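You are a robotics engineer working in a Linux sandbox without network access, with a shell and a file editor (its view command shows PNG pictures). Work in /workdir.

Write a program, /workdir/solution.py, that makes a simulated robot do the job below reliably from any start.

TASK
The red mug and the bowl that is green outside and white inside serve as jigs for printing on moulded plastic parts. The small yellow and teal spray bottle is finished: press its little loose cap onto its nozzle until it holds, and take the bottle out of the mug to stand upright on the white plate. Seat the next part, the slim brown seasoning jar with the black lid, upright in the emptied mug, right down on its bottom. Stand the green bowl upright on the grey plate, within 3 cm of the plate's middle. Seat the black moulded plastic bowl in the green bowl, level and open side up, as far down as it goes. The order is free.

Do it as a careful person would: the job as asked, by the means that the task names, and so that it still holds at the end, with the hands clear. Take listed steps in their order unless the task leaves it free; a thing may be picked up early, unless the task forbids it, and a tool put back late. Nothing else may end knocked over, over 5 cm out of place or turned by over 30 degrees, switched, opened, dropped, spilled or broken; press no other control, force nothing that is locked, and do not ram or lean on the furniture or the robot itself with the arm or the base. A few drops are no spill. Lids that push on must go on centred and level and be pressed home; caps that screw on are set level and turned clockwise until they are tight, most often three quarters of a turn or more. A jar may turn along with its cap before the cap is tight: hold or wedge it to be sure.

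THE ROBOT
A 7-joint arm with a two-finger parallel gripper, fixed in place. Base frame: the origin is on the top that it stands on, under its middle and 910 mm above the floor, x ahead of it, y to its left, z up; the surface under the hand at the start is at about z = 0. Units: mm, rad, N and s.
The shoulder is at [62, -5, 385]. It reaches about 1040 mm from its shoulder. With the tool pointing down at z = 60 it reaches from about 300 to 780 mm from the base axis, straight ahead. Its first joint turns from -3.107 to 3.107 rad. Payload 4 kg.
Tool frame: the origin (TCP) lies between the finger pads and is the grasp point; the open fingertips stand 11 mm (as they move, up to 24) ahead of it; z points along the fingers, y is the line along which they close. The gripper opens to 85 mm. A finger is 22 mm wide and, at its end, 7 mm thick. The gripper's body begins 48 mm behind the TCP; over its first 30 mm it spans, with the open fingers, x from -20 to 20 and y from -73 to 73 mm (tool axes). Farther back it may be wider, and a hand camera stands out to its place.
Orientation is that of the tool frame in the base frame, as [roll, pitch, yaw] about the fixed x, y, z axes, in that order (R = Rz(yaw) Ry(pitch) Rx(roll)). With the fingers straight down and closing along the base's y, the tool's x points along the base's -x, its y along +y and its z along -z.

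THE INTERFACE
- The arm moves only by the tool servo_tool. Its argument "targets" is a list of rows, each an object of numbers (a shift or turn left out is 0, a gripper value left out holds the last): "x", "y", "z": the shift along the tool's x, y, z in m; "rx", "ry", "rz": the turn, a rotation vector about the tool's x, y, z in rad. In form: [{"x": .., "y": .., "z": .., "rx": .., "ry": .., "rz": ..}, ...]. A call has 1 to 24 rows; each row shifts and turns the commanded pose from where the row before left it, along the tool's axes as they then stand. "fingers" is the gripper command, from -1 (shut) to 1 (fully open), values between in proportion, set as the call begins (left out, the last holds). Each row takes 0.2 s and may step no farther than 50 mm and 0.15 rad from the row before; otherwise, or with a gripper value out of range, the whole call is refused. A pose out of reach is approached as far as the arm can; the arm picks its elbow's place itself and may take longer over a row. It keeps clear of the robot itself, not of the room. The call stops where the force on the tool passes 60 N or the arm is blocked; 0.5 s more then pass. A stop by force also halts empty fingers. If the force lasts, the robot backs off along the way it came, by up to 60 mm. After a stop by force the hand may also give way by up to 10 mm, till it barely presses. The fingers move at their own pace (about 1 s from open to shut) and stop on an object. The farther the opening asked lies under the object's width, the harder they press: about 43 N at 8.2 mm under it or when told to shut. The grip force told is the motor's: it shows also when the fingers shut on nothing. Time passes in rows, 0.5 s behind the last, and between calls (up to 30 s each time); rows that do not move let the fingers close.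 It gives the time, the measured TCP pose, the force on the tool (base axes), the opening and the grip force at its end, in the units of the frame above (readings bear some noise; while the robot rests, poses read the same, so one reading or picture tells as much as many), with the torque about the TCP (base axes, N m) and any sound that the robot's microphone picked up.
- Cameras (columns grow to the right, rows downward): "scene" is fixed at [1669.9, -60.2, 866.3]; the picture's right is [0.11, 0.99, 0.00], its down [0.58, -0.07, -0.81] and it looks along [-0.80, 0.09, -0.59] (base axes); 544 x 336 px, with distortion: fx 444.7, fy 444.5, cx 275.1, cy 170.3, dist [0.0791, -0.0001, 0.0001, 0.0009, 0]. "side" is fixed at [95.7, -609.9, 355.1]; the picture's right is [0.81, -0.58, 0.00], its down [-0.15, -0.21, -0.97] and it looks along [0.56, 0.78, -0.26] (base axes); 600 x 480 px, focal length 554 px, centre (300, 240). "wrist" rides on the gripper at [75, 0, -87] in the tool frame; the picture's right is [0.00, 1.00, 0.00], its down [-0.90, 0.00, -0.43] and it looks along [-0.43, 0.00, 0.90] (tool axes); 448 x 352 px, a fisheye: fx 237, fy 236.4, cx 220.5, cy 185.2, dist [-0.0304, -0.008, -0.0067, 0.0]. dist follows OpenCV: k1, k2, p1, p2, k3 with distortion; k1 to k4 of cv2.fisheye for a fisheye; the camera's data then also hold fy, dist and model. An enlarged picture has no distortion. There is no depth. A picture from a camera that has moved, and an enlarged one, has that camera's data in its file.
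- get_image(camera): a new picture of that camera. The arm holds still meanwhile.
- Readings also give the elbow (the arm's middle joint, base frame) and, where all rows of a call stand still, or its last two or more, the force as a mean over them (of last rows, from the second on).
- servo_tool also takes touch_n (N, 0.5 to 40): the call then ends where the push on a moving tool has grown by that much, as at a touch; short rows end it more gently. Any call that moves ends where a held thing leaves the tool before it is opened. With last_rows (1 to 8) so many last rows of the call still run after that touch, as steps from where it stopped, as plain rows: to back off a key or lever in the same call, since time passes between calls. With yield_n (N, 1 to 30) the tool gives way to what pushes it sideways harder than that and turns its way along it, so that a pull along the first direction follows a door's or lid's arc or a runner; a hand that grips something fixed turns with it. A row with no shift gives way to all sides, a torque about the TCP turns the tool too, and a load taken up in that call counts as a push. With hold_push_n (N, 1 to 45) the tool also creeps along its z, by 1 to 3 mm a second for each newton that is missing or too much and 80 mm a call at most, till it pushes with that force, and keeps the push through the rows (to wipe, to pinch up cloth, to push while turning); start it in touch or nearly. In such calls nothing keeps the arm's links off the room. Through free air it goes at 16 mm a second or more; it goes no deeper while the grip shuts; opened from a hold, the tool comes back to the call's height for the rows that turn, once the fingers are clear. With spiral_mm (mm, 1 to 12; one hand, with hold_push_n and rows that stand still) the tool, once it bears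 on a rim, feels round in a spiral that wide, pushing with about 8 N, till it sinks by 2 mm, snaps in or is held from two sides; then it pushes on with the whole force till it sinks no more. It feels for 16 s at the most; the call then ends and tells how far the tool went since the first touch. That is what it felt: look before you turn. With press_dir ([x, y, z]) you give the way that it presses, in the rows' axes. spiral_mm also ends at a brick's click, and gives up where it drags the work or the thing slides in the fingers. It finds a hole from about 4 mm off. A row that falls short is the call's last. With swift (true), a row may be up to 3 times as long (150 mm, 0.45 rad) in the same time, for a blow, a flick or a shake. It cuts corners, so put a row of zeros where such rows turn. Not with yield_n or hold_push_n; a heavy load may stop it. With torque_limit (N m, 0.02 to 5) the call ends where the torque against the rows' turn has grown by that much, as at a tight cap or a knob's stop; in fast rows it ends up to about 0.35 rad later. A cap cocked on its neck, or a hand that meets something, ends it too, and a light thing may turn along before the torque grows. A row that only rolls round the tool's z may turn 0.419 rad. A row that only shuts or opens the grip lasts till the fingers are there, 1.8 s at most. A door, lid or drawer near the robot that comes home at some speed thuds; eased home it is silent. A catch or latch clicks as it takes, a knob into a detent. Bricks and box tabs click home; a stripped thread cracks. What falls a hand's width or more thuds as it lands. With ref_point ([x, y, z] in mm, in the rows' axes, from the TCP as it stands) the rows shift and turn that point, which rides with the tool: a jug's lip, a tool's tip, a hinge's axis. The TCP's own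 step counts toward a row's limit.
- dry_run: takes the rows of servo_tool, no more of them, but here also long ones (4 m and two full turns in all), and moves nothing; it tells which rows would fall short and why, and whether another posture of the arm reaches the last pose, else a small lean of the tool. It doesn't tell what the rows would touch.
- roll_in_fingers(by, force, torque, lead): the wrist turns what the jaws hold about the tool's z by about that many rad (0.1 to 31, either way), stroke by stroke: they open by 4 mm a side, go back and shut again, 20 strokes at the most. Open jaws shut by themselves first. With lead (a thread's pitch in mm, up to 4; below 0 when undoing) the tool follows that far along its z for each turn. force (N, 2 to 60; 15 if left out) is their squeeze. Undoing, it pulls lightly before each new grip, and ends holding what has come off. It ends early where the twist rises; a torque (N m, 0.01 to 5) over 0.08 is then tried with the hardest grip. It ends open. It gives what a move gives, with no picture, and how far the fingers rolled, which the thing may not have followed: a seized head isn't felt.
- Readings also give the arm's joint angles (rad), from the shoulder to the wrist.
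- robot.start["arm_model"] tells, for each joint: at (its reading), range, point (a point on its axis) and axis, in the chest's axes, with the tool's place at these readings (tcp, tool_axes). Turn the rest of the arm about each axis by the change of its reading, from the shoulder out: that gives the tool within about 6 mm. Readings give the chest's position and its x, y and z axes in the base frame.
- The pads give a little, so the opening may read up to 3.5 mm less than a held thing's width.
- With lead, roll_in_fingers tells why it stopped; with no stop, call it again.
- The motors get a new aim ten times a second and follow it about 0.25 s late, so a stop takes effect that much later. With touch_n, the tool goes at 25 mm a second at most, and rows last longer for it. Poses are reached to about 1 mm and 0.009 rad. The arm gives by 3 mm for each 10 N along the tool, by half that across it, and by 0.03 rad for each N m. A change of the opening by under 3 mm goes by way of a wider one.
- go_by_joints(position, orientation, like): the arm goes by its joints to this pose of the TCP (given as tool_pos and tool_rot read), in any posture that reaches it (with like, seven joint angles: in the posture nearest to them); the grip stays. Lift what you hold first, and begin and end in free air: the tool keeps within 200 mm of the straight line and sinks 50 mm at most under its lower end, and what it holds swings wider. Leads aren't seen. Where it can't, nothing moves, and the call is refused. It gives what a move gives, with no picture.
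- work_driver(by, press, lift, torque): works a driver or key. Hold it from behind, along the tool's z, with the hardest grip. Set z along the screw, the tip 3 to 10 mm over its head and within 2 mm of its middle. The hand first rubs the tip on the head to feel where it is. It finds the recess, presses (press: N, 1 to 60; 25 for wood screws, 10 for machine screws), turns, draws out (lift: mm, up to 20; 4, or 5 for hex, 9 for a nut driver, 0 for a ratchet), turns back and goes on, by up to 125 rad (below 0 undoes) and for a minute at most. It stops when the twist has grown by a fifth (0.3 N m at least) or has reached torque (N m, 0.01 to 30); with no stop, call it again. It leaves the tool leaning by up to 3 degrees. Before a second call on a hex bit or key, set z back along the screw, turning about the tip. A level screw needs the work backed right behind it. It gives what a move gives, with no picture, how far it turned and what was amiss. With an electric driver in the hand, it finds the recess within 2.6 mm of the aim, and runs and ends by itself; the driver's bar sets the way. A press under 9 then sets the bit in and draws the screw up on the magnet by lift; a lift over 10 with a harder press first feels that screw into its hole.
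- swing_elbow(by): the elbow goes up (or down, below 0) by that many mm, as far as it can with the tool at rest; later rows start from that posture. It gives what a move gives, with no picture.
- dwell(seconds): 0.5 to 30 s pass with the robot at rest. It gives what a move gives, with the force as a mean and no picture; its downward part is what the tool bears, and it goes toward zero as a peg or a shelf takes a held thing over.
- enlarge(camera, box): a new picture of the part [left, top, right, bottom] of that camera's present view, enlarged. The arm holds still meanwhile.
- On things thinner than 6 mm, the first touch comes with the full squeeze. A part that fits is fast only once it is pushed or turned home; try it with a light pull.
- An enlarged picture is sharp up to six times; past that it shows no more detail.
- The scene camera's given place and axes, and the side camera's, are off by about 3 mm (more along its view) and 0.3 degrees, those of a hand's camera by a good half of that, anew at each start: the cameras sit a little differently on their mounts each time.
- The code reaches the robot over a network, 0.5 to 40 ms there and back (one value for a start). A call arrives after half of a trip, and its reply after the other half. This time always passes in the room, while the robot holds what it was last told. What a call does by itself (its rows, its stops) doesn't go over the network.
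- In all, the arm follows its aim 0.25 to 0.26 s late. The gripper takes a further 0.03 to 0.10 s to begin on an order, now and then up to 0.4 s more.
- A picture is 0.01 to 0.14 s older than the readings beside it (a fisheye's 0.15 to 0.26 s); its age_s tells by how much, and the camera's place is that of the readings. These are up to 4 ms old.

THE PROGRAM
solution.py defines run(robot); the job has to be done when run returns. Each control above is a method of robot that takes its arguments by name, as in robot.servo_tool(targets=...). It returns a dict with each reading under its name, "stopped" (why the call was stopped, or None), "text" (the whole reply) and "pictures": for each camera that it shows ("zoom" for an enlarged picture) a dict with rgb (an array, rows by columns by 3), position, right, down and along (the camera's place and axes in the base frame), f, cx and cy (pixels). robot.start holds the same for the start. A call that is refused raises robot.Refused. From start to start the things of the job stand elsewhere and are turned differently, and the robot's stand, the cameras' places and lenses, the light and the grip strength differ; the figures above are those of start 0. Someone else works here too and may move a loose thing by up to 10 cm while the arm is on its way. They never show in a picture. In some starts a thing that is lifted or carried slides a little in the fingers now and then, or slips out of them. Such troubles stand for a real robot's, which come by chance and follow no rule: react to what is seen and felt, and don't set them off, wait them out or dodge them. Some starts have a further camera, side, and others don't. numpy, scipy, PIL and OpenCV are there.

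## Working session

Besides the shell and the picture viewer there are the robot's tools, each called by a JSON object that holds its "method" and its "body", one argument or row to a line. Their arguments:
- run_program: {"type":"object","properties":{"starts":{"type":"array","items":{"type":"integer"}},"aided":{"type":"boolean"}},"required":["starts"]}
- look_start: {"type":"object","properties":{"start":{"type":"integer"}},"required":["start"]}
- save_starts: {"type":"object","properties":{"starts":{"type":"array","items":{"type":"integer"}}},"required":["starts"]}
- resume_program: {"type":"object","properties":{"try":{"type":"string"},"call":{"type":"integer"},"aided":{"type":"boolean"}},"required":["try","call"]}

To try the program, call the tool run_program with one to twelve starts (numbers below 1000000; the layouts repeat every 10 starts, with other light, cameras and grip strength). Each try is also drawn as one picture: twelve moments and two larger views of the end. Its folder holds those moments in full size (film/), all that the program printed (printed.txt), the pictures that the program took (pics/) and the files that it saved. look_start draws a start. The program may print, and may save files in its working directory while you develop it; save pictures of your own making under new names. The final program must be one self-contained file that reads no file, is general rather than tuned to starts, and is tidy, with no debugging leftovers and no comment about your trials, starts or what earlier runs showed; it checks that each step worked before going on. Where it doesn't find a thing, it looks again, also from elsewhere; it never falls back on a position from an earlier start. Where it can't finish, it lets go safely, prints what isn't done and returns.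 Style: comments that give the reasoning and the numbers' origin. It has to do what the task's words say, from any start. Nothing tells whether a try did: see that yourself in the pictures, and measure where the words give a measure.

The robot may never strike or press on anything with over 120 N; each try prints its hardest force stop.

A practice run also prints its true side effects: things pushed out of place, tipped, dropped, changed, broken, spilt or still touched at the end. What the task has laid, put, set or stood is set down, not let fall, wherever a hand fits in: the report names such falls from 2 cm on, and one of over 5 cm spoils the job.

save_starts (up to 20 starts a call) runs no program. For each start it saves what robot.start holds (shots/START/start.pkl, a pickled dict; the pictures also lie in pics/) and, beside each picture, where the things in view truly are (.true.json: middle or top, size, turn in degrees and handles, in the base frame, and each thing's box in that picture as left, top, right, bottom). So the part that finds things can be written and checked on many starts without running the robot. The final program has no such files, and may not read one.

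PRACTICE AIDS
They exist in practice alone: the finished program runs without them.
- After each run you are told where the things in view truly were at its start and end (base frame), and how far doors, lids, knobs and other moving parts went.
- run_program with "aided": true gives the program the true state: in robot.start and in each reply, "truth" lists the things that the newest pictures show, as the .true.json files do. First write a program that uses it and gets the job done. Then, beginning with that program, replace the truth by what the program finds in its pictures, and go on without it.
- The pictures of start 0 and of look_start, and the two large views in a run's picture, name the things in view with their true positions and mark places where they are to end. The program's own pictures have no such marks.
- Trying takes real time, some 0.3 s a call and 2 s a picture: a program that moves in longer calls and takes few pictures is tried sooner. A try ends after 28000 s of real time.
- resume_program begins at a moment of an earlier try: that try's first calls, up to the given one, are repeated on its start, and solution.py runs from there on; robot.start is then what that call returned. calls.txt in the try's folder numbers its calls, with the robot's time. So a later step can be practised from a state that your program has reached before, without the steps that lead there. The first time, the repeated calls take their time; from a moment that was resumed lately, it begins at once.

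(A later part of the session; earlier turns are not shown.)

```bash
cd /workdir && ls && cat dev/build.sh && wc -l dev/*.py
```

```text
__pycache__
dev
pics
runs
shots
solution.py
start0
#!/bin/sh
cd /workdir/dev
if [ "$1" = debug ]; then cat vision.py job.py debug.py > ../solution.py; else cat vision.py job.py > ../solution.py; fi
cat vision.py job.py > prog.py
python3 -m py_compile ../solution.py
    74 dev/cal.py
    20 dev/data.py
    68 dev/debug.py
    22 dev/e1.py
    43 dev/e2.py
    38 dev/e3.py
   125 dev/e4.py
    82 dev/e4base.py
     8 dev/e5.py
   143 dev/e6.py
   549 dev/job.py
    11 dev/kin.py
   118 dev/lib0.py
    17 dev/mont.py
    18 dev/p2.py
    17 dev/prof.py
   961 dev/prog.py
    35 dev/rec.py
     9 dev/t1.py
    22 dev/t2.py
    17 dev/t3.py
    21 dev/t4.py
   412 dev/vision.py
  2830 total
```

```bash
cd /workdir && cat dev/vision.py
```

```text
import cv2
import numpy as np
from scipy.spatial.transform import Rotation

UP = np.array([0., 0., 1.])


def unit(v):
    return v / np.linalg.norm(v)


def heading(angle):
    return np.array([np.cos(angle), np.sin(angle), 0.])


def turn(vector):
    return Rotation.from_rotvec(vector).as_matrix()


def angle_between(a, b):
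    return np.arccos(np.clip(a @ b, -1., 1.))


# ---------------------------------------------------------------------------
# The things of the job
# ---------------------------------------------------------------------------

class Shape:
    """A thing of the job as a body of revolution; all figures in mm.

    profile: (radius, height) corners of the outer wall from the foot up.
    lines:   (radius, height) of circles that show as edges inside the outline.
    paint:   (colour, radius, height, share): at least that share of the circle has that colour.
    mark:    (radius, height) of the circle by which the thing is first spotted from above.
    handle:  (radius, height) of the room that a handle may take up, whichever way it points.
    """

    def __init__(self, profile, lines, paint, mark, handle=(0, 0)):
        self.profile = np.array(profile, float)
        self.lines, self.paint, self.mark = lines, paint, mark
        self.radius, self.height = self.profile.max(axis=0)
        # Cross sections 6 mm apart stand in for the solid, for lines of sight and for clearances.
        self.heights = np.union1d(self.profile[:, 1], np.arange(0, self.height, 6.))
        self.radii = np.interp(self.heights, self.profile[:, 1], self.profile[:, 0])
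        self.girths = np.maximum(self.radii, handle[0] * (self.heights < handle[1]))


# The profiles are measured from enlarged pictures of the parts.
BOTTLE_WALL = [(23, 0), (23, 108.5), (21.4, 115), (15.4, 124.9), (15.5, 125), (15.3, 140.3), (14, 142.4)]
BOTTLE_PAINT = [("yellow", 22, 113, .45), ("yellow", 19, 120, .5), ("pale", 13, 143, .7)]
SHAPES = {
    "cap": Shape([(12, 0), (12.1, 31), (11, 32)], [],
                 [("pale", 4, 32, .9), ("pale", 8.5, 32, .7), ("pale", 12, 16, .55)], (12, 31)),
    "bottle": Shape(BOTTLE_WALL + [(8, 143), (8.1, 152)], [(15.5, 125)], BOTTLE_PAINT, (15.5, 135)),
    "capped bottle": Shape(BOTTLE_WALL + [(12, 143.5), (12.1, 174), (11, 175)], [(15.5, 125)],
                           BOTTLE_PAINT[:2] + [("pale", 7, 175, .8)], (15.5, 135)),
    "jar": Shape([(26.5, 0), (28.5, 6), (28.3, 129.5), (24, 133)], [],
                 [("dark", 10, 134, .6), ("dark", 22, 133, .7), ("dark", 28.5, 116, .7)], (28.5, 129)),
    "mug": Shape([(37, 0), (38.6, 4.5), (39.1, 93.6), (38.2, 95.3)], [(36.7, 95.2)],
                 [("red", 39, 80, .55), ("red", 39, 45, .6)], (38, 95), handle=(77, 85)),
    "green bowl": Shape([(33, 0), (35, 8), (52.5, 21), (65, 35), (70.7, 47.5), (74.8, 65.3), (74.4, 67)],
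                        [(73.7, 67)], [("pale", 20, 67, .9), ("pale", 65, 67, .9), ("green", 70.7, 47, .35)],
                        (74, 67)),
    "black bowl": Shape([(55, 0), (56.5, 3.5), (70, 51), (82.7, 53.4), (81, 58.3)], [],
                        [("black", 45, 58, .7), ("black", 65, 58, .7)], (82, 56)),
    "white plate": Shape([(60, 0), (110.1, 23.7), (109.8, 24.6)], [],
                         [("white", 80, 25, .8), ("white", 100, 25, .8)], (110, 24)),
    "grey plate": Shape([(60, 0), (100, 18.1), (99, 20.3)], [],
                        [("grey", 70, 20, .8), ("grey", 90, 20, .8)], (100, 19)),
}


class Body:
    """A shape at a place: the middle of its foot and the direction of its axis."""

    def __init__(self, kind, foot, axis=UP):
        self.kind, self.shape = kind, SHAPES[kind]
        self.foot, self.axis = np.array(foot, float), unit(np.array(axis, float))
        self.score = 0.

    @property
    def tilt(self):
        return angle_between(self.axis, UP)

    def at(self, height):
        return self.foot + height * self.axis

    def moved(self, shift=(0., 0., 0.), rotation=np.eye(3), about=(0., 0., 0.)):
        about = np.asarray(about)
        return Body(self.kind, about + rotation @ (self.foot - about) + shift, rotation @ self.axis)

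    def facing(self, eye):
        """Radial axes toward and across the eye, and the eye's radius and height."""
        height = (eye - self.foot) @ self.axis
        out = eye - self.at(height) + np.array([1e-4, 2e-4, 3e-4])
        toward = unit(out - (out @ self.axis) * self.axis)
        return toward, np.cross(self.axis, toward), np.linalg.norm(out), height

    def circle(self, radius, height, eye, count):
        """Points of a circle, its tangents there and the cosines of their bearings from the eye."""
        toward, across = self.facing(eye)[:2]
        angle = (np.arange(count)[:, None] + .5) * 2 * np.pi / count
        cos, sin = np.cos(angle), np.sin(angle)
        return self.at(height) + radius * (cos * toward + sin * across), cos * across - sin * toward, cos[:, 0]

    def outline(self, eye):
        """Points and tangents of the edges that the eye would see, were nothing in the way."""
        toward, across, distance, level = self.facing(eye)
        wall = self.shape.profile
        sides = np.diff(np.vstack([(0, 0), wall, (0, wall[-1, 1])]), axis=0)
        spacing = max(1.5, self.shape.radius / 15)
        points, tangents = [], []
        for i, (radius, height) in enumerate(wall):
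            # A corner is on the outline where just one of its two faces is turned to the eye.
            ring, along, cos = self.circle(radius, height, eye, int(2 * np.pi * radius / spacing))
            front = [dz * (distance * cos - radius) - dr * (level - height) > 0 for dr, dz in sides[i:i + 2]]
            points.append(ring[front[0] != front[1]])
            tangents.append(along[front[0] != front[1]])
        for (r0, z0), (r1, z1) in zip(wall[:-1], wall[1:]):
            # A cone's outline is the pair of its straight lines that the line of sight grazes.
            cos = (r0 + (r1 - r0) * (level - z0) / (z1 - z0)) / distance
            count = int(np.hypot(r1 - r0, z1 - z0) * distance / np.hypot(distance, level - z0) / spacing)
            if abs(cos) < 1 and count:
                for sign in (-1, 1):
                    out = cos * toward + sign * np.sqrt(1 - cos * cos) * across
                    low, high = self.at(z0) + r0 * out, self.at(z1) + r1 * out
                    points.append(low + (np.arange(count)[:, None] + .5) / count * (high - low))
                    tangents.append(np.tile(unit(high - low), (count, 1)))
        for radius, height in self.shape.lines:
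            ring, along, _ = self.circle(radius, height, eye, int(2 * np.pi * radius / spacing))
            points.append(ring)
            tangents.append(along)
        return np.vstack(points), np.vstack(tangents)

    def hides(self, points, eye, margin):
        """Which points this body, grown by the margin, hides from the eye."""
        toward, across, distance, level = self.facing(eye)
        x, y, z = ((points - self.foot) @ np.column_stack([toward, across, self.axis])).T[:, :, None]
        part = (self.shape.heights - z) / (level - z + 1e-6)
        inside = np.hypot(x + part * (distance - x), y * (1 - part)) < self.shape.radii + margin
        return (inside & (part > 1e-3) & (part < 1)).any(axis=1)

    def distances(self, points):
        """How far each point is from this body, a handle included."""
        along = (points - self.foot) @ self.axis
        out = np.linalg.norm(points - self.foot - along[:, None] * self.axis, axis=1)
        return np.hypot(np.maximum(out[:, None] - self.shape.girths, 0),
                        along[:, None] - self.shape.heights).min(axis=1)


# ---------------------------------------------------------------------------
# Pictures
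# ---------------------------------------------------------------------------

def fingertip(opening):
    """How far the fingertips stand ahead of the TCP: 11 mm when open, 24 mm when shut."""
    return 24. - 13. * (opening / 85.) ** 2.4


class View:
    """A picture with its camera, and the hand as it stood (place, axes, opening) if it is in it."""

    def __init__(self, picture, hand=None, whole=None):
        self.camera, self.hand, self.enlarged = picture, hand, whole is not None
        self.eye = np.asarray(picture["position"], float)
        self.axes = np.column_stack([picture["right"], picture["down"], picture["along"]])
        rgb = picture["rgb"].astype(np.float32) / 255
        # The light's cast is taken from the pale, unclipped pixels of the whole picture: the
        # worktop and the plates. An enlarged picture may hold none of them.
        if whole is None:
            pixels = rgb.reshape(-1, 3)
            top = pixels.max(axis=1)
            pale = pixels[(top > .35) & (top < .95) & (pixels.min(axis=1) > .75 * top)]
            cast = np.median(pale / pale.mean(axis=1, keepdims=True), axis=0) if len(pale) > 200 else np.ones(3)
            self.cast = cast.astype(np.float32)
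        else:
            self.cast = whole.cast
        self.lab = cv2.cvtColor(np.clip(rgb / self.cast, 0, 1), cv2.COLOR_RGB2Lab)
        self.tensors, self.colours = {}, {}

    def project(self, points):
        x, y, z = np.moveaxis((points - self.eye) @ self.axes, -1, 0)
        k = self.camera.get("dist")
        if self.camera.get("model") == "fisheye":
            radius = np.hypot(x, y) + 1e-9
            angle = np.arctan2(radius, z)
            scale = angle * np.polyval([k[3], k[2], k[1], k[0], 1], angle ** 2) / radius
        else:
            scale = 1 / np.maximum(z, 1.)
            if k is not None:
                scale = scale * np.polyval([k[4], k[1], k[0], 1], (x * x + y * y) * scale ** 2)
        f = self.camera["f"]
        return np.stack([self.camera["cx"] + f * x * scale,
                         self.camera["cy"] + self.camera.get("fy", f) * y * scale], axis=-1)

    def pixels_per_mm(self, point):
        return self.camera["f"] / np.linalg.norm(point - self.eye)

    def sees(self, points, others=()):
        """Which points lie in the picture, and behind neither the hand nor other things."""
        rays = points - self.eye
        pixels = self.project(points)
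        seen = ((pixels > 3) & (pixels < np.array(self.lab.shape[1::-1]) - 4)).all(axis=1)
        # The fisheye goes black 60 degrees off its axis.
        seen &= rays @ self.axes[:, 2] > .52 * np.linalg.norm(rays, axis=1)
        if self.hand is not None:
            place, axes, opening = self.hand
            eye, rays = (self.eye - place) @ axes, rays @ axes + 1e-6
            tip, half = fingertip(opening), opening / 2
            boxes = [((-25, -45, -110), (25, 45, -46))]
            for side in (-1, 1):
                boxes += [((-13, side * (half - 1), tip - 40), (13, side * (half + 14), tip + 2)),
                          ((-20, side * half / 2, -95), (20, side * 78, tip - 38))]
            for corners in boxes:
                crossings = (np.array(corners)[:, None] - eye) / rays
                enter, leave = crossings.min(axis=0).max(axis=1), crossings.max(axis=0).min(axis=1)
                seen &= ~((enter < leave) & (enter < 1) & (leave > 0))
        for other in others:
            seen &= ~other.hides(points, self.eye, 2.)
        return seen

    @staticmethod
    def sample(image, pixels):
        grid = pixels.astype(np.float32)
        if grid.ndim == 2:
            return cv2.remap(image, grid[None], None, cv2.INTER_LINEAR)[0]
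        return cv2.remap(image, grid, None, cv2.INTER_LINEAR)

    def tensor(self, blur):
        """The products (xx, xy, yy) of the colour gradient, scaled to read as a step in Lab."""
        if blur not in self.tensors:
            self.tensors[blur] = gradient_products(self.lab, blur)
        return self.tensors[blur]

    def colour(self, name):
        """A picture that is 1 where the colour is met. The limits lie well between the things'
        own Lab values and those of the brown table and the other things round them."""
        if name not in self.colours:
            light, a, b = cv2.split(cv2.GaussianBlur(self.lab, (0, 0), .6))
            chroma = np.hypot(a, b)
            self.colours[name] = {
                "white": lambda: (light > 52) & (chroma < 16),
                "pale": lambda: (light > 28) & (chroma < 16) & (a < 5),
                "grey": lambda: (light > 14) & (light < 85) & (a < 4) & (b < 3) & (chroma < 12),
                "dark": lambda: (light < 45) & (chroma < 11),
                "black": lambda: (light < 20) & (chroma < 8),
                "red": lambda: (a > 20) & (a > .8 * b) & (b > 8),
                "yellow": lambda: (b > 17) & (abs(a) < .4 * b) & (light > 30),
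                "green": lambda: (a < -7) & (b > -2),
            }[name]().astype(np.float32)
        return self.colours[name]


def gradient_products(lab, blur):
    # Colour counts 1.5-fold: the jar's lid and the table are about equally dark.
    smooth = cv2.GaussianBlur(lab, (0, 0), blur) * np.float32([1, 1.5, 1.5]) * (2.5 * blur)
    dx = cv2.Sobel(smooth, cv2.CV_32F, 1, 0, scale=1 / 8)
    dy = cv2.Sobel(smooth, cv2.CV_32F, 0, 1, scale=1 / 8)
    return np.dstack([(dx * dx).sum(axis=2), (dx * dy).sum(axis=2), (dy * dy).sum(axis=2)])


# ---------------------------------------------------------------------------
# Finding and measuring things
# ---------------------------------------------------------------------------

FAINT = 3.5  # a Lab step of this size counts as half an edge; grain stays under it


def visible_outline(view, body, others):
    """The outline's visible points, their pixels and normals there, and the visible share."""
    points, tangents = body.outline(view.eye)
    own = ~body.hides(points, view.eye, -.7)
    seen = own & view.sees(points, others)
    points, tangents = points[seen], tangents[seen]
    pixels = view.project(points)
    along = view.project(points + .2 * tangents) - pixels
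    normals = along[:, ::-1] * (1, -1) / (np.linalg.norm(along, axis=1, keepdims=True) + 1e-9)
    return points, pixels, normals, seen.sum() / max(own.sum(), 1)


def edge_profiles(view, pixels, normals, offsets, blur):
    """Along each normal: the step across the outline, and how cleanly it runs with it (to 1)."""
    products = view.sample(view.tensor(blur), pixels[:, None] + offsets[None, :, None] * normals[:, None])
    xx, xy, yy = np.moveaxis(products, -1, 0)
    nx, ny = normals[:, :1], normals[:, 1:]
    across = np.maximum(xx * nx * nx + 2 * xy * nx * ny + yy * ny * ny, 0)
    return np.sqrt(across), (across - 3 * (xx + yy - across)) / (xx + yy + FAINT ** 2)


def paint_score(view, body, others):
    """1 where all visible painted circles have their colour; each miss takes its share off."""
    score = 1.
    for colour, radius, height, share in body.shape.paint:
        ring = body.circle(radius, height, view.eye, 40)[0]
        ring = ring[view.sees(ring, others) & ~body.hides(ring, view.eye, -.7)]
        if len(ring) >= 6:
            score *= .3 + .7 * min(1., view.sample(view.colour(colour), view.project(ring)).mean() / share)
    return score


def judge(view, body, others, blur=1.):
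    """How well the picture bears the body out (0 to 1), and how much of it is in sight."""
    _, pixels, normals, share = visible_outline(view, body, others)
    if len(pixels) < 8:
        return 0., 0.
    play = max(.8, .5 * view.pixels_per_mm(body.at(body.shape.mark[1])))
    clean = edge_profiles(view, pixels, normals, np.linspace(-play, play, 5), blur)[1]
    return np.clip(clean.max(axis=1), 0, 1).mean() * paint_score(view, body, others), share


def fit(views, body, others, shifts, turns=(), about=None, reach=4.):
    """Moves the body till its outline lies on the pictures' edges.

    shifts and turns (rotation vectors about the point) are the ways in which it may move, each
    as long as the likely error. Edges are sought within reach (mm), then ever nearer.
    """
    about = body.foot if about is None else about
    shifts, turns = np.reshape(shifts, (-1, 3)), np.reshape(turns, (-1, 3))
    first, amounts = body, np.zeros(len(shifts) + len(turns))
    for window in np.geomspace(reach, min(reach, 1.), 6):
        rows, misses, weights = [], [], []
        for view in views:
            points, pixels, normals, _ = visible_outline(view, body, others)
            if len(points) < 8:
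                continue
            scale = view.pixels_per_mm(points.mean(axis=0))
            span = max(2., window * scale)
            offsets = np.arange(-span - 1, span + 1.1, .5)
            step, clean = edge_profiles(view, pixels, normals, offsets, 2. if span > 12 else 1.)
            peak = (step >= np.roll(step, 1, axis=1)) & (step > np.roll(step, -1, axis=1))
            merit = peak * np.clip(clean, 0, 1) * step ** .6 * np.exp(-(offsets / span) ** 2)
            i, j = np.arange(len(points)), merit[:, 1:-1].argmax(axis=1) + 1
            before, top, after = step[i, j - 1], step[i, j], step[i, j + 1]
            vertex = np.clip(.5 * (before - after) / (before - 2 * top + after - 1e-9), -.5, .5)
            motions = [np.broadcast_to(s, points.shape) for s in shifts] + [np.cross(t, points - about) for t in turns]
            rows.append(np.column_stack([((view.project(points + .01 * m) - pixels) * normals).sum(axis=1) / .01
                                         for m in motions]) / span)
            misses.append((offsets[j] + .5 * vertex) / span)
            weights.append(np.clip(clean[i, j], 0, 1) * (merit[i, j] > 0))
        if not rows:
            break
        rows, misses, weights = np.vstack(rows), np.concatenate(misses), np.concatenate(weights)
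        change = np.zeros_like(amounts)
        for cut in (1., .5, .3, .3):
            # Points that caught a foreign edge lose their say (Cauchy weights).
            say = 10 * weights / (1 + ((misses - rows @ change) / cut) ** 2) ** 2
            change = np.linalg.solve(rows.T @ (say[:, None] * rows) + np.eye(len(change)),
                                     rows.T @ (say * misses) - amounts)
        amounts = amounts + change
        body = first.moved(amounts[:len(shifts)] @ shifts, turn(amounts[len(shifts):] @ turns), about)
    body.score = verdict(views, body, others)
    return body


def verdict(views, body, others):
    """The score over several pictures, each by how much of the body it shows."""
    scores, shares = np.array([judge(view, body, others) for view in views]).T
    weights = shares ** 2
    return float(scores @ weights / max(weights.sum(), .12))


def spot(view, kind, level, middle, reach, count):
    """Likely places of an upright thing with its foot at that level.

    The picture is laid flat on the plane of the thing's mark, where that is a circle of known
    size. Places score by the edges that run along this circle, and by the thing's colours.
    """
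    shape = SHAPES[kind]
    radius, height = shape.mark
    cell = 1.5 if radius < 30 else 2.5
    ticks = np.arange(-reach - shape.radius, reach + shape.radius, cell)
    x, y = np.meshgrid(middle[0] + ticks, middle[1] + ticks)

    def plane(z):
        return np.dstack([x, y, np.full_like(x, level + z)])

    def band(r):
        u, v = np.meshgrid(*[np.arange(-int(r / cell) - 3, int(r / cell) + 4)] * 2)
        weight = np.exp(-(np.hypot(u, v) - r / cell) ** 2)
        return (weight / weight.sum()).astype(np.float32), np.arctan2(v, u).astype(np.float32)

    coarse = plane(height)[::3, ::3]
    seen = view.sees(coarse.reshape(-1, 3)).reshape(coarse.shape[:2]).astype(np.float32)
    seen = cv2.resize(seen, x.shape)
    flat = view.sample(view.lab, view.project(plane(height)))
    xx, xy, yy = cv2.split(gradient_products(flat, 1.))
    norm = seen / (xx + yy + FAINT ** 2)
    weight, bearing = band(radius)
    score = (cv2.filter2D((xx - yy) * norm, -1, weight * np.cos(2 * bearing))
             + cv2.filter2D(2 * xy * norm, -1, weight * np.sin(2 * bearing)))
    score /= np.maximum(cv2.filter2D(seen, -1, weight), .6)
    for colour, r, z, share in shape.paint[:2]:
        weight = band(r)[0]
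        painted = view.sample(view.colour(colour), view.project(plane(z)))
        met = (cv2.filter2D(painted * seen, -1, weight) + .05) / (cv2.filter2D(seen, -1, weight) + .05)
        score *= .3 + .7 * np.minimum(met / share, 1)
    score[np.hypot(x - middle[0], y - middle[1]) > reach] = 0
    peaks = np.argwhere((score == cv2.dilate(score, np.ones((7, 7)))) & (score > .06))
    peaks = peaks[np.argsort(-score[tuple(peaks.T)])[:count]]
    return [Body(kind, (x[i, j], y[i, j], level)) for i, j in peaks]


FLAT = [(10., 0., 0.), (0., 10., 0.)]


def candidates(views, kind, level, middle, reach, others, count=5):
    """The spotted places of an upright thing, fitted and judged in all pictures, best first."""
    spotted = []
    for view in views:
        spotted += [body for body in spot(view, kind, level, middle, reach, count)
                    if all(np.linalg.norm(body.foot - old.foot) > 5 for old in spotted)]
    return sorted((fit(views, body, others, FLAT) for body in spotted), key=lambda body: -body.score)
```

```bash
cd /workdir && sed -n 1,420p dev/job.py
```

```text
# ---------------------------------------------------------------------------
# The arm
# ---------------------------------------------------------------------------

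class Trouble(Exception):
    """A step did not go as planned; the text says how."""


def bearing_of(vector):
    return np.arctan2(vector[1], vector[0])


def pointing_down(bearing, lean=0.):
    """Tool axes with the hand camera toward the bearing and the fingers down, or leaning that way."""
    x = heading(bearing)
    return np.column_stack([x, np.cross(x, UP), -UP]) @ turn((0, lean, 0))


def blend(first, last, part):
    """Tool axes part of the way from first to last. The camera swings round by the far side,
    because the last joint has its stop where the camera faces the robot."""
    bearings = [bearing_of(axes[:, 0]) for axes in (first, last)]
    leans = [Rotation.from_matrix(pointing_down(bearing).T @ axes).as_rotvec()
             for bearing, axes in zip(bearings, (first, last))]
    return pointing_down(np.interp(part, (0, 1), bearings)) @ turn(leans[0] + part * (leans[1] - leans[0]))


class Arm:
    """The robot's controls in terms of poses in the base frame."""

    def __init__(self, robot):
        self.robot, self.loaded = robot, False
        self.note(robot.start)

    def note(self, reply):
        self.reply = reply
        self.place = np.array(reply["tool_pos"], float)
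        self.axes = Rotation.from_euler("xyz", reply["tool_rot"]).as_matrix()
        self.opening = reply["gripper_width"]
        # The thinnest thing, the black bowl's wall, reads 3 mm.
        if self.loaded and self.opening < 1.5:
            self.loaded = False
            raise Trouble("the thing left the fingers")

    def unfold(self):
        """Takes the posture with the elbow up and the wrist's rolls at zero, high over the table:
        from there the hand can turn far either way."""
        orientation = Rotation.from_matrix(pointing_down(0.)).as_euler("xyz")
        self.note(self.robot.go_by_joints(position=[560, 0, 330], orientation=orientation.tolist(),
                                          like=[0, .6, 0, 1.3, 0, 1.24, 0]))

    def stroke(self, place, axes, pace=35., touch=None):
        """Goes straight to the pose at pace mm a row. Tells whether a touch (N) ended the way."""
        first, shift = self.axes, place - self.place
        twist = Rotation.from_matrix(first.T @ axes).magnitude()
        twist += abs(bearing_of(axes[:, 0]) - bearing_of(first[:, 0])) * (twist > 2)
        count = int(max(np.linalg.norm(shift) / pace, twist / .11)) + 1
        poses = [blend(first, axes, part) for part in np.linspace(0, 1, count + 1)]
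        rows = [dict(zip(("x", "y", "z", "rx", "ry", "rz"), map(float, (
            *(shift @ old / count / 1000), *Rotation.from_matrix(old.T @ new).as_rotvec()))))
            for old, new in zip(poses, poses[1:])]
        for i in range(0, count, 24):
            self.note(self.robot.servo_tool(targets=rows[i:i + 24], **({"touch_n": touch} if touch else {})))
            if self.reply["stopped"] and not touch:
                raise Trouble("the arm stopped: " + self.reply["stopped"])
            if self.reply["stopped"]:
                return True
        if np.linalg.norm(self.place - place) > 25:
            raise Trouble("the arm fell short")
        return False

    def move(self, place, axes=None, within=None):
        """Goes to the pose through free air. Friction in the joints leaves the tool a little off,
        so for close work the rest is made up until it is within that many mm."""
        axes = self.axes if axes is None else axes
        self.stroke(place, axes)
        for _ in range(6 if within else 0):
            askew = Rotation.from_matrix(self.axes.T @ axes).magnitude()
            if np.linalg.norm(self.place - place) < within and askew < .01:
                break
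            self.stroke(place, axes)

    def lower(self, depth, touch, pace=2.):
        """Goes down till it touches. The stop comes 0.25 s late and the arm gives 3 mm for 10 N,
        so the overshoot is about 4 N for each mm of pace."""
        return self.stroke(self.place - depth * UP, self.axes, pace, touch)

    def fingers(self, opening):
        self.loaded = False
        self.note(self.robot.servo_tool(targets=[{}], fingers=float(np.clip(opening / 42.5 - 1, -1, 1))))
        self.loaded = opening == 0 and self.opening > 1.5

    def borne(self):
        """The weight that the tool bears, as a mean over a second."""
        self.note(self.robot.dwell(seconds=1.))
        return -self.reply["ft_force"][2]

    def look(self, *bodies):
        """A picture from the hand, and a second, enlarged one of the given bodies if that adds detail."""
        # The picture is up to 0.26 s older than the pose that comes with it, so the arm rests first.
        self.note(self.robot.dwell(seconds=.5))
        hand = self.place, self.axes, self.opening
        whole = View(self.robot.get_image(camera="wrist")["pictures"]["wrist"], hand)
        if not bodies:
            return [whole]
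        pixels = whole.project(np.vstack([body.outline(whole.eye)[0] for body in bodies]))
        middle = (pixels.min(axis=0) + pixels.max(axis=0)) / 2
        # Enlarging is sharp up to six times, which is a box of 76 px; past half the picture it gains little.
        half = max(38, np.ptp(pixels, axis=0).max() / 2 + 12)
        if half > 110 or (middle < half).any() or (middle + half > whole.lab.shape[1::-1]).any():
            return [whole]
        box = [int(round(edge)) for edge in (*(middle - half), *(middle + half))]
        return [whole, View(self.robot.enlarge(camera="wrist", box=box)["pictures"]["zoom"], hand, whole)]


# ---------------------------------------------------------------------------
# Choosing grips and ways
# ---------------------------------------------------------------------------

class Grip:
    """How a thing is held; mm and rad.

    The point at (radius, height) of the thing lies on the tool's axis, ahead of the TCP by
    ahead. lean is that of the wall between the pads. The fingers come at opening, and shut
    they should read within widths.
    """

    def __init__(self, radius, height, ahead, lean, opening, widths):
        self.radius, self.height, self.ahead, self.lean = radius, height, ahead, lean
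        self.opening, self.widths = opening, widths

    def pose(self, body, out, side, pitch):
        """The tool's pose with the pads closing along the radial direction out, pitched about that."""
        z = -np.cos(self.lean) * body.axis - np.sin(self.lean) * out
        y = side * (np.cos(self.lean) * out - np.sin(self.lean) * body.axis)
        axes = np.column_stack([np.cross(y, z), y, z]) @ turn((0, pitch, 0))
        return body.at(self.height) + self.radius * out - self.ahead * axes[:, 2], axes


GRIPS = {
    # The fingertips end 10 mm above the cap's open end, clear of the bottle's collar.
    "cap": Grip(0, 21, 12, 0., 50, (21, 27)),
    # Only the collar stands out of the mug far enough; the fingertips stay 5 mm above the shoulder.
    "bottle": Grip(0, 134, 19, 0., 58, (27, 34)),
    # By the lid, so that the fingertips end above the mug's rim. The flip lid's tab adds 4 mm to the
    # width; a pad on it could lift the lid, so such a grip does not pass.
    "jar": Grip(0, 112, 5, 0., 85, (53, 58.3)),
    # The bowls are wider than the gripper and are pinched at the rim.
    "green bowl": Grip(73, 54.5, 12, .26, 36, (6, 15)),
    # 15 mm deep: seated, this rim stands only 19 mm above the green one.
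    "black bowl": Grip(71.5, 52, 16.5, .32, 30, (2, 8)),
}
GRIPS["capped bottle"] = GRIPS["bottle"]

# How far above its holder's foot a thing's foot lies when it is seated there.
SEATS = {
    "cap": {"bottle": 143.},
    "bottle": {"mug": 7., "white plate": 6.},
    "capped bottle": {"mug": 7., "white plate": 6.},
    "jar": {"mug": 7.},
    "green bowl": {"grey plate": 6.},
    "black bowl": {"green bowl": 28.5},
}

SHOULDER = np.array([60., 0., 385.])
CRUISE = 215.  # the empty hand crosses at this height, its fingertips above the capped bottle (183 mm)
STAND_OFF = 60.  # this far back from any grip the fingertips are clear of the thing


def spare_reach(place, axes):
    """By the arm's model the wrist lies 309.5 mm behind the TCP, and 735 mm from the shoulder at most."""
    return 735 - np.linalg.norm(place - 309.5 * axes[:, 2] - SHOULDER)


def hand_balls(place, axes, opening):
    """Middles and radii of balls that cover the fingers, their linkage, the camera and the wrist."""
    half = opening / 2
    balls = [(0, 0, -75, 26), (0, 0, -110, 40), (83, 0, -104, 22), (-41, 0, -107, 24), (0, 0, -160, 48),
             (0, 0, -220, 48)]
    for side in (-1, 1):
        balls += [(0, side * (half + 4), 12, 11), (0, side * (half + 7), -10, 13), (0, side * (half + 18), -38, 16),
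                  (0, side * (half / 2 + 38), -60, 18), (0, side * 58, -82, 18)]
    balls = np.array(balls, float)
    return place + balls[:, :3] @ axes.T, balls[:, 3]


def awkwardness(place, axes, opening, obstacles, swing):
    """The cost of working at a pose: 0 is ideal, over 100 is not to be tried.

    swing is the camera's best bearing, counted from straight away from the robot.
    """
    middles, radii = hand_balls(place, axes, opening)
    gaps = np.array([(body.distances(middles) - radii).min() for body in obstacles] + [99.])
    hover = place - STAND_OFF * axes[:, 2]
    reach = min(spare_reach(place, axes), spare_reach(place + 115 * UP, axes),
                spare_reach(np.append(hover[:2], CRUISE), axes))
    bearing = bearing_of(axes[:, 0]) - bearing_of(place - SHOULDER)
    barred = gaps.min() < 3 or reach < 3 or abs(bearing) > 2.45 or (middles[:, 2] - radii).min() < 2
    twist = 5 * abs(bearing - swing) + 15 * max(abs(bearing) - np.pi / 2, 0)
    return np.maximum(25 - gaps, 0).sum() + max(20 - reach, 0) + twist + 100 * barred


# ---------------------------------------------------------------------------
# The job
# ---------------------------------------------------------------------------

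# Where the hand looks from, as (TCP, bearing, lean): far and near first, then from the sides.
OUTLOOKS = [[((700, 100, 300), .15, .35), ((520, 80, 330), .15, .2)],
            [((660, -110, 300), -.2, .3), ((620, 210, 300), .3, .3), ((420, -20, 330), 0., .1)]]
FOUND = .55  # true things score 0.6 and more, other round things in a kitchen up to 0.5
STILL_THERE = .3  # where a thing was last seen, nothing else comes near this score


class Job:
    def __init__(self, robot):
        self.arm = Arm(robot)
        self.things = {}  # what stands about, by kind
        self.held = None  # the body in the fingers, in tool axes
        self.origin = None  # where that was taken from
        self.swing = 0.
        self.bottle = "bottle"

    # -- Knowing where things are --

    def carried(self):
        return self.held.moved(self.arm.place, self.arm.axes)

    def others(self, *kinds):
        standing = [body for kind, body in self.things.items() if kind not in kinds]
        return standing + ([self.carried()] if self.held else [])

    def holder_of(self, body):
        """The thing that this body stands in or on, if any."""
        for kind in SEATS.get(body.kind, ()):
            holder = self.things.get(kind)
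            if holder and np.linalg.norm((body.foot - holder.foot)[:2]) < .5 * holder.shape.radius:
                return holder
        return None

    def rested(self, body):
        """The body upright on what lies under it; one picture tells its height poorly."""
        holder = self.holder_of(body)
        level = holder.foot[2] + SEATS[body.kind][holder.kind] if holder else 0.
        return Body(body.kind, np.append(body.foot[:2], level))

    def recognise(self, kind, views):
        """The thing where it was last seen, measured anew, or None."""
        body = fit(views, self.rested(self.things[kind]), self.others(kind), FLAT, reach=7.)
        return body if body.score > STILL_THERE else None

    def search(self, kind, views, middle, reach):
        """The best match for the thing within reach of the middle, or None."""
        levels = {0.} | {height + (self.things[holder].foot[2] if holder in self.things else 0.)
                         for holder, height in SEATS.get(kind, {}).items()}
        others = self.others(kind)
        found = [body for level in levels for body in candidates(views[:1] if views[-1].enlarged else views, kind,
                                                                 level, middle, reach, others)]
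        for body in sorted(found, key=lambda body: -body.score):
            holder = self.holder_of(body)
            # No thing stands inside another, unless that is its holder or what it holds.
            free = all(other.distances(body.at(body.shape.height / 2)[None])[0] > 4 for other in others
                       if other is not holder and kind not in SEATS.get(other.kind, ()) and other.kind != "mug")
            if body.score > FOUND and free:
                return body
        return None

    def survey(self, kinds):
        """Finds the things from high up. What is not found is sought from other places too."""
        views = []
        for outlooks in OUTLOOKS:
            for place, bearing, lean in outlooks:
                self.travel(np.array(place, float), pointing_down(bearing, lean))
                views += self.arm.look()
            missing = []
            for kind in kinds:
                body = kind in self.things and self.recognise(kind, views)
                body = body or self.search(kind, views, (620., 80.), 460.)
                if body:
                    self.things[kind] = body
                else:
                    missing.append(kind)
            if not missing:
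                break
            kinds = missing
        for kind in missing:
            self.things.pop(kind, None)

    def locate(self, kind, views):
        """Measures a thing anew and tells how far it is from where it was thought to be."""
        old = self.things[kind]
        # Someone may have moved it by up to 10 cm.
        body = self.recognise(kind, views) or self.search(kind, views, old.foot, 125.)
        if body is None:
            raise Trouble("the %s is not where it was" % kind)
        self.things[kind] = body
        return np.linalg.norm((body.foot - old.foot)[:2])

    def notice_changes(self, views, *busy):
        """Follows up the other things in plain sight, so that the ways keep clear of them."""
        for kind, old in list(self.things.items()):
            if kind not in busy and judge(views[0], old, self.others(kind))[1] > .7:
                if not self.recognise(kind, views[:1]):
                    self.things[kind] = self.search(kind, views[:1], old.foot, 125.) or old

    def measure_held(self, views):
        """Measures how the thing sits in the fingers. It may have slid along the pads or swung
        about the line between them; they keep it from the other ways."""
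        x, y, z = self.arm.axes.T
        pads = self.arm.place + GRIPS[self.held.kind].ahead * z
        fits = [fit(views, self.carried().moved(slide), [], [4 * x, y, 4 * z], [.02 * x, .06 * y, .02 * z], pads)
                for slide in (0 * x, 7 * x, -7 * x, 7 * z, -7 * z)]
        body = max(fits, key=lambda body: body.score)
        if body.score > STILL_THERE:
            self.held = body.moved(-self.arm.place).moved(rotation=self.arm.axes.T)

    # -- Moving --

    def travel(self, place, axes):
        """Goes up, across and down to the pose, no higher than it takes to pass over all things."""
        arm = self.arm
        height = min(arm.place[2], place[2]) if self.held else CRUISE
        for part in np.linspace(0, 1, 30):
            point = np.append((arm.place + part * (place - arm.place))[:2], 0.)
            turned = blend(arm.axes, axes, part)
            middles, radii = hand_balls(point, turned, arm.opening)
            lows = middles[:, 2] - radii
            if self.held:
                load = self.held.moved(point, turned)
                ends = np.array([load.foot, load.at(load.shape.height)])
                middles, radii = np.vstack([middles, ends]), np.append(radii, [load.shape.radius] * 2)
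                lows = np.append(lows, ends[:, 2] - load.shape.radius * np.sin(load.tilt))
                height = max(height, 35 - lows.min())
            for body in self.things.values():
                near = np.linalg.norm((middles - body.foot)[:, :2], axis=1) < radii + body.shape.girths.max() + 20
                if near.any():
                    height = max(height, body.at(body.shape.height)[2] + 15 - lows[near].min())
        if arm.place[2] < height - 3:
            arm.move(np.append(arm.place[:2], height))
        arm.move(np.append(place[:2], max(height, place[2])), axes)
        if place[2] < height - 3:
            arm.move(place, axes)

    def obstacles(self, body):
        """The things that the hand must keep clear of while it works at this body."""
        holder = self.holder_of(body)
        return [other for other in self.things.values() if other.kind != body.kind and other is not holder]

    def best_grip(self, body, side, pitch, shunned=None):
        """The cheapest radial direction for a grip of that style on the body, with its cost."""
        grip, obstacles = GRIPS[body.kind], self.obstacles(body)
        swing = -side * np.pi / 2 if grip.radius else 0.
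        options = []
        for angle in np.radians(np.arange(0, 360, 10)):
            out = heading(angle)
            cost = awkwardness(*grip.pose(body, out, side, pitch), grip.opening, obstacles, swing)
            options.append((cost + (0 if shunned is None else 60 * abs(out @ shunned)), angle))
        return min(options)

    def plan_grip(self, body, goal, shunned):
        """The grip that is easiest both where the body stands and at its goal."""
        options = []
        for side in (-1, 1) if GRIPS[body.kind].radius else (1,):
            for pitch in (0., .2, -.2, .4, -.4, .6, -.6):
                (here, angle), (there, _) = self.best_grip(body, side, pitch, shunned), self.best_grip(goal, side, pitch)
                options.append((here + there + 40 * abs(pitch) + 1000 * (max(here, there) > 100), angle, side, pitch))
        cost, angle, side, pitch = min(options)
        if cost > 1000:
            raise Trouble("the hand cannot get at the %s" % body.kind)
        return heading(angle), side, pitch

    def seat(self, kind, holder):
        """The thing as it would stand in the middle of its holder."""
        return Body(kind, self.things[holder].foot + SEATS[kind][holder] * UP)

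    def approach(self, kind, style):
        """Brings the open fingers round the thing, with a look from high up, from close by and at
        the end. Gives False, with the hand clear, if the thing has been moved meanwhile."""
        arm, grip = self.arm, GRIPS[kind]
        place, axes = grip.pose(self.things[kind], *style)
        hover = place - STAND_OFF * axes[:, 2]
        self.travel(np.append(hover[:2], max(hover[2], CRUISE)), axes)
        arm.fingers(grip.opening)
        views = arm.look()
        self.notice_changes(views, kind)
        if self.locate(kind, views) > 20:
            return False
        arm.move(grip.pose(self.things[kind], *style)[0] - STAND_OFF * axes[:, 2], axes)
        if self.locate(kind, arm.look(self.things[kind])) > 10:
            return False
        place = grip.pose(self.things[kind], *style)[0]
        arm.move(place - STAND_OFF * axes[:, 2], axes, within=1.5)
        if not arm.stroke(place, axes, 5., touch=6):
            body = self.recognise(kind, arm.look())
            if body and np.linalg.norm(body.foot - self.things[kind].foot) < 6:
                arm.move(place, axes, within=1.)
                return True
        arm.move(place - STAND_OFF * axes[:, 2], axes)
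        return False

    def pick(self, kind, holder):
        """Grips the thing in a way that also suits setting it into the holder."""
        arm, grip = self.arm, GRIPS[kind]
        shunned = None
        for _ in range(5):
            style = self.plan_grip(self.things[kind], self.seat(kind, holder), shunned)
            if not self.approach(kind, style):
                continue
            arm.fingers(0)
            if grip.widths[0] <= arm.opening <= grip.widths[1]:
                self.origin = self.things.pop(kind)
                self.held = self.origin.moved(-arm.place).moved(rotation=arm.axes.T)
                self.swing = -style[1] * np.pi / 2 if grip.radius else 0.
                return
            shunned = style[0]
            self.let_go(grip)
        raise Trouble("no sound grip on the %s" % kind)

    def let_go(self, grip):
```

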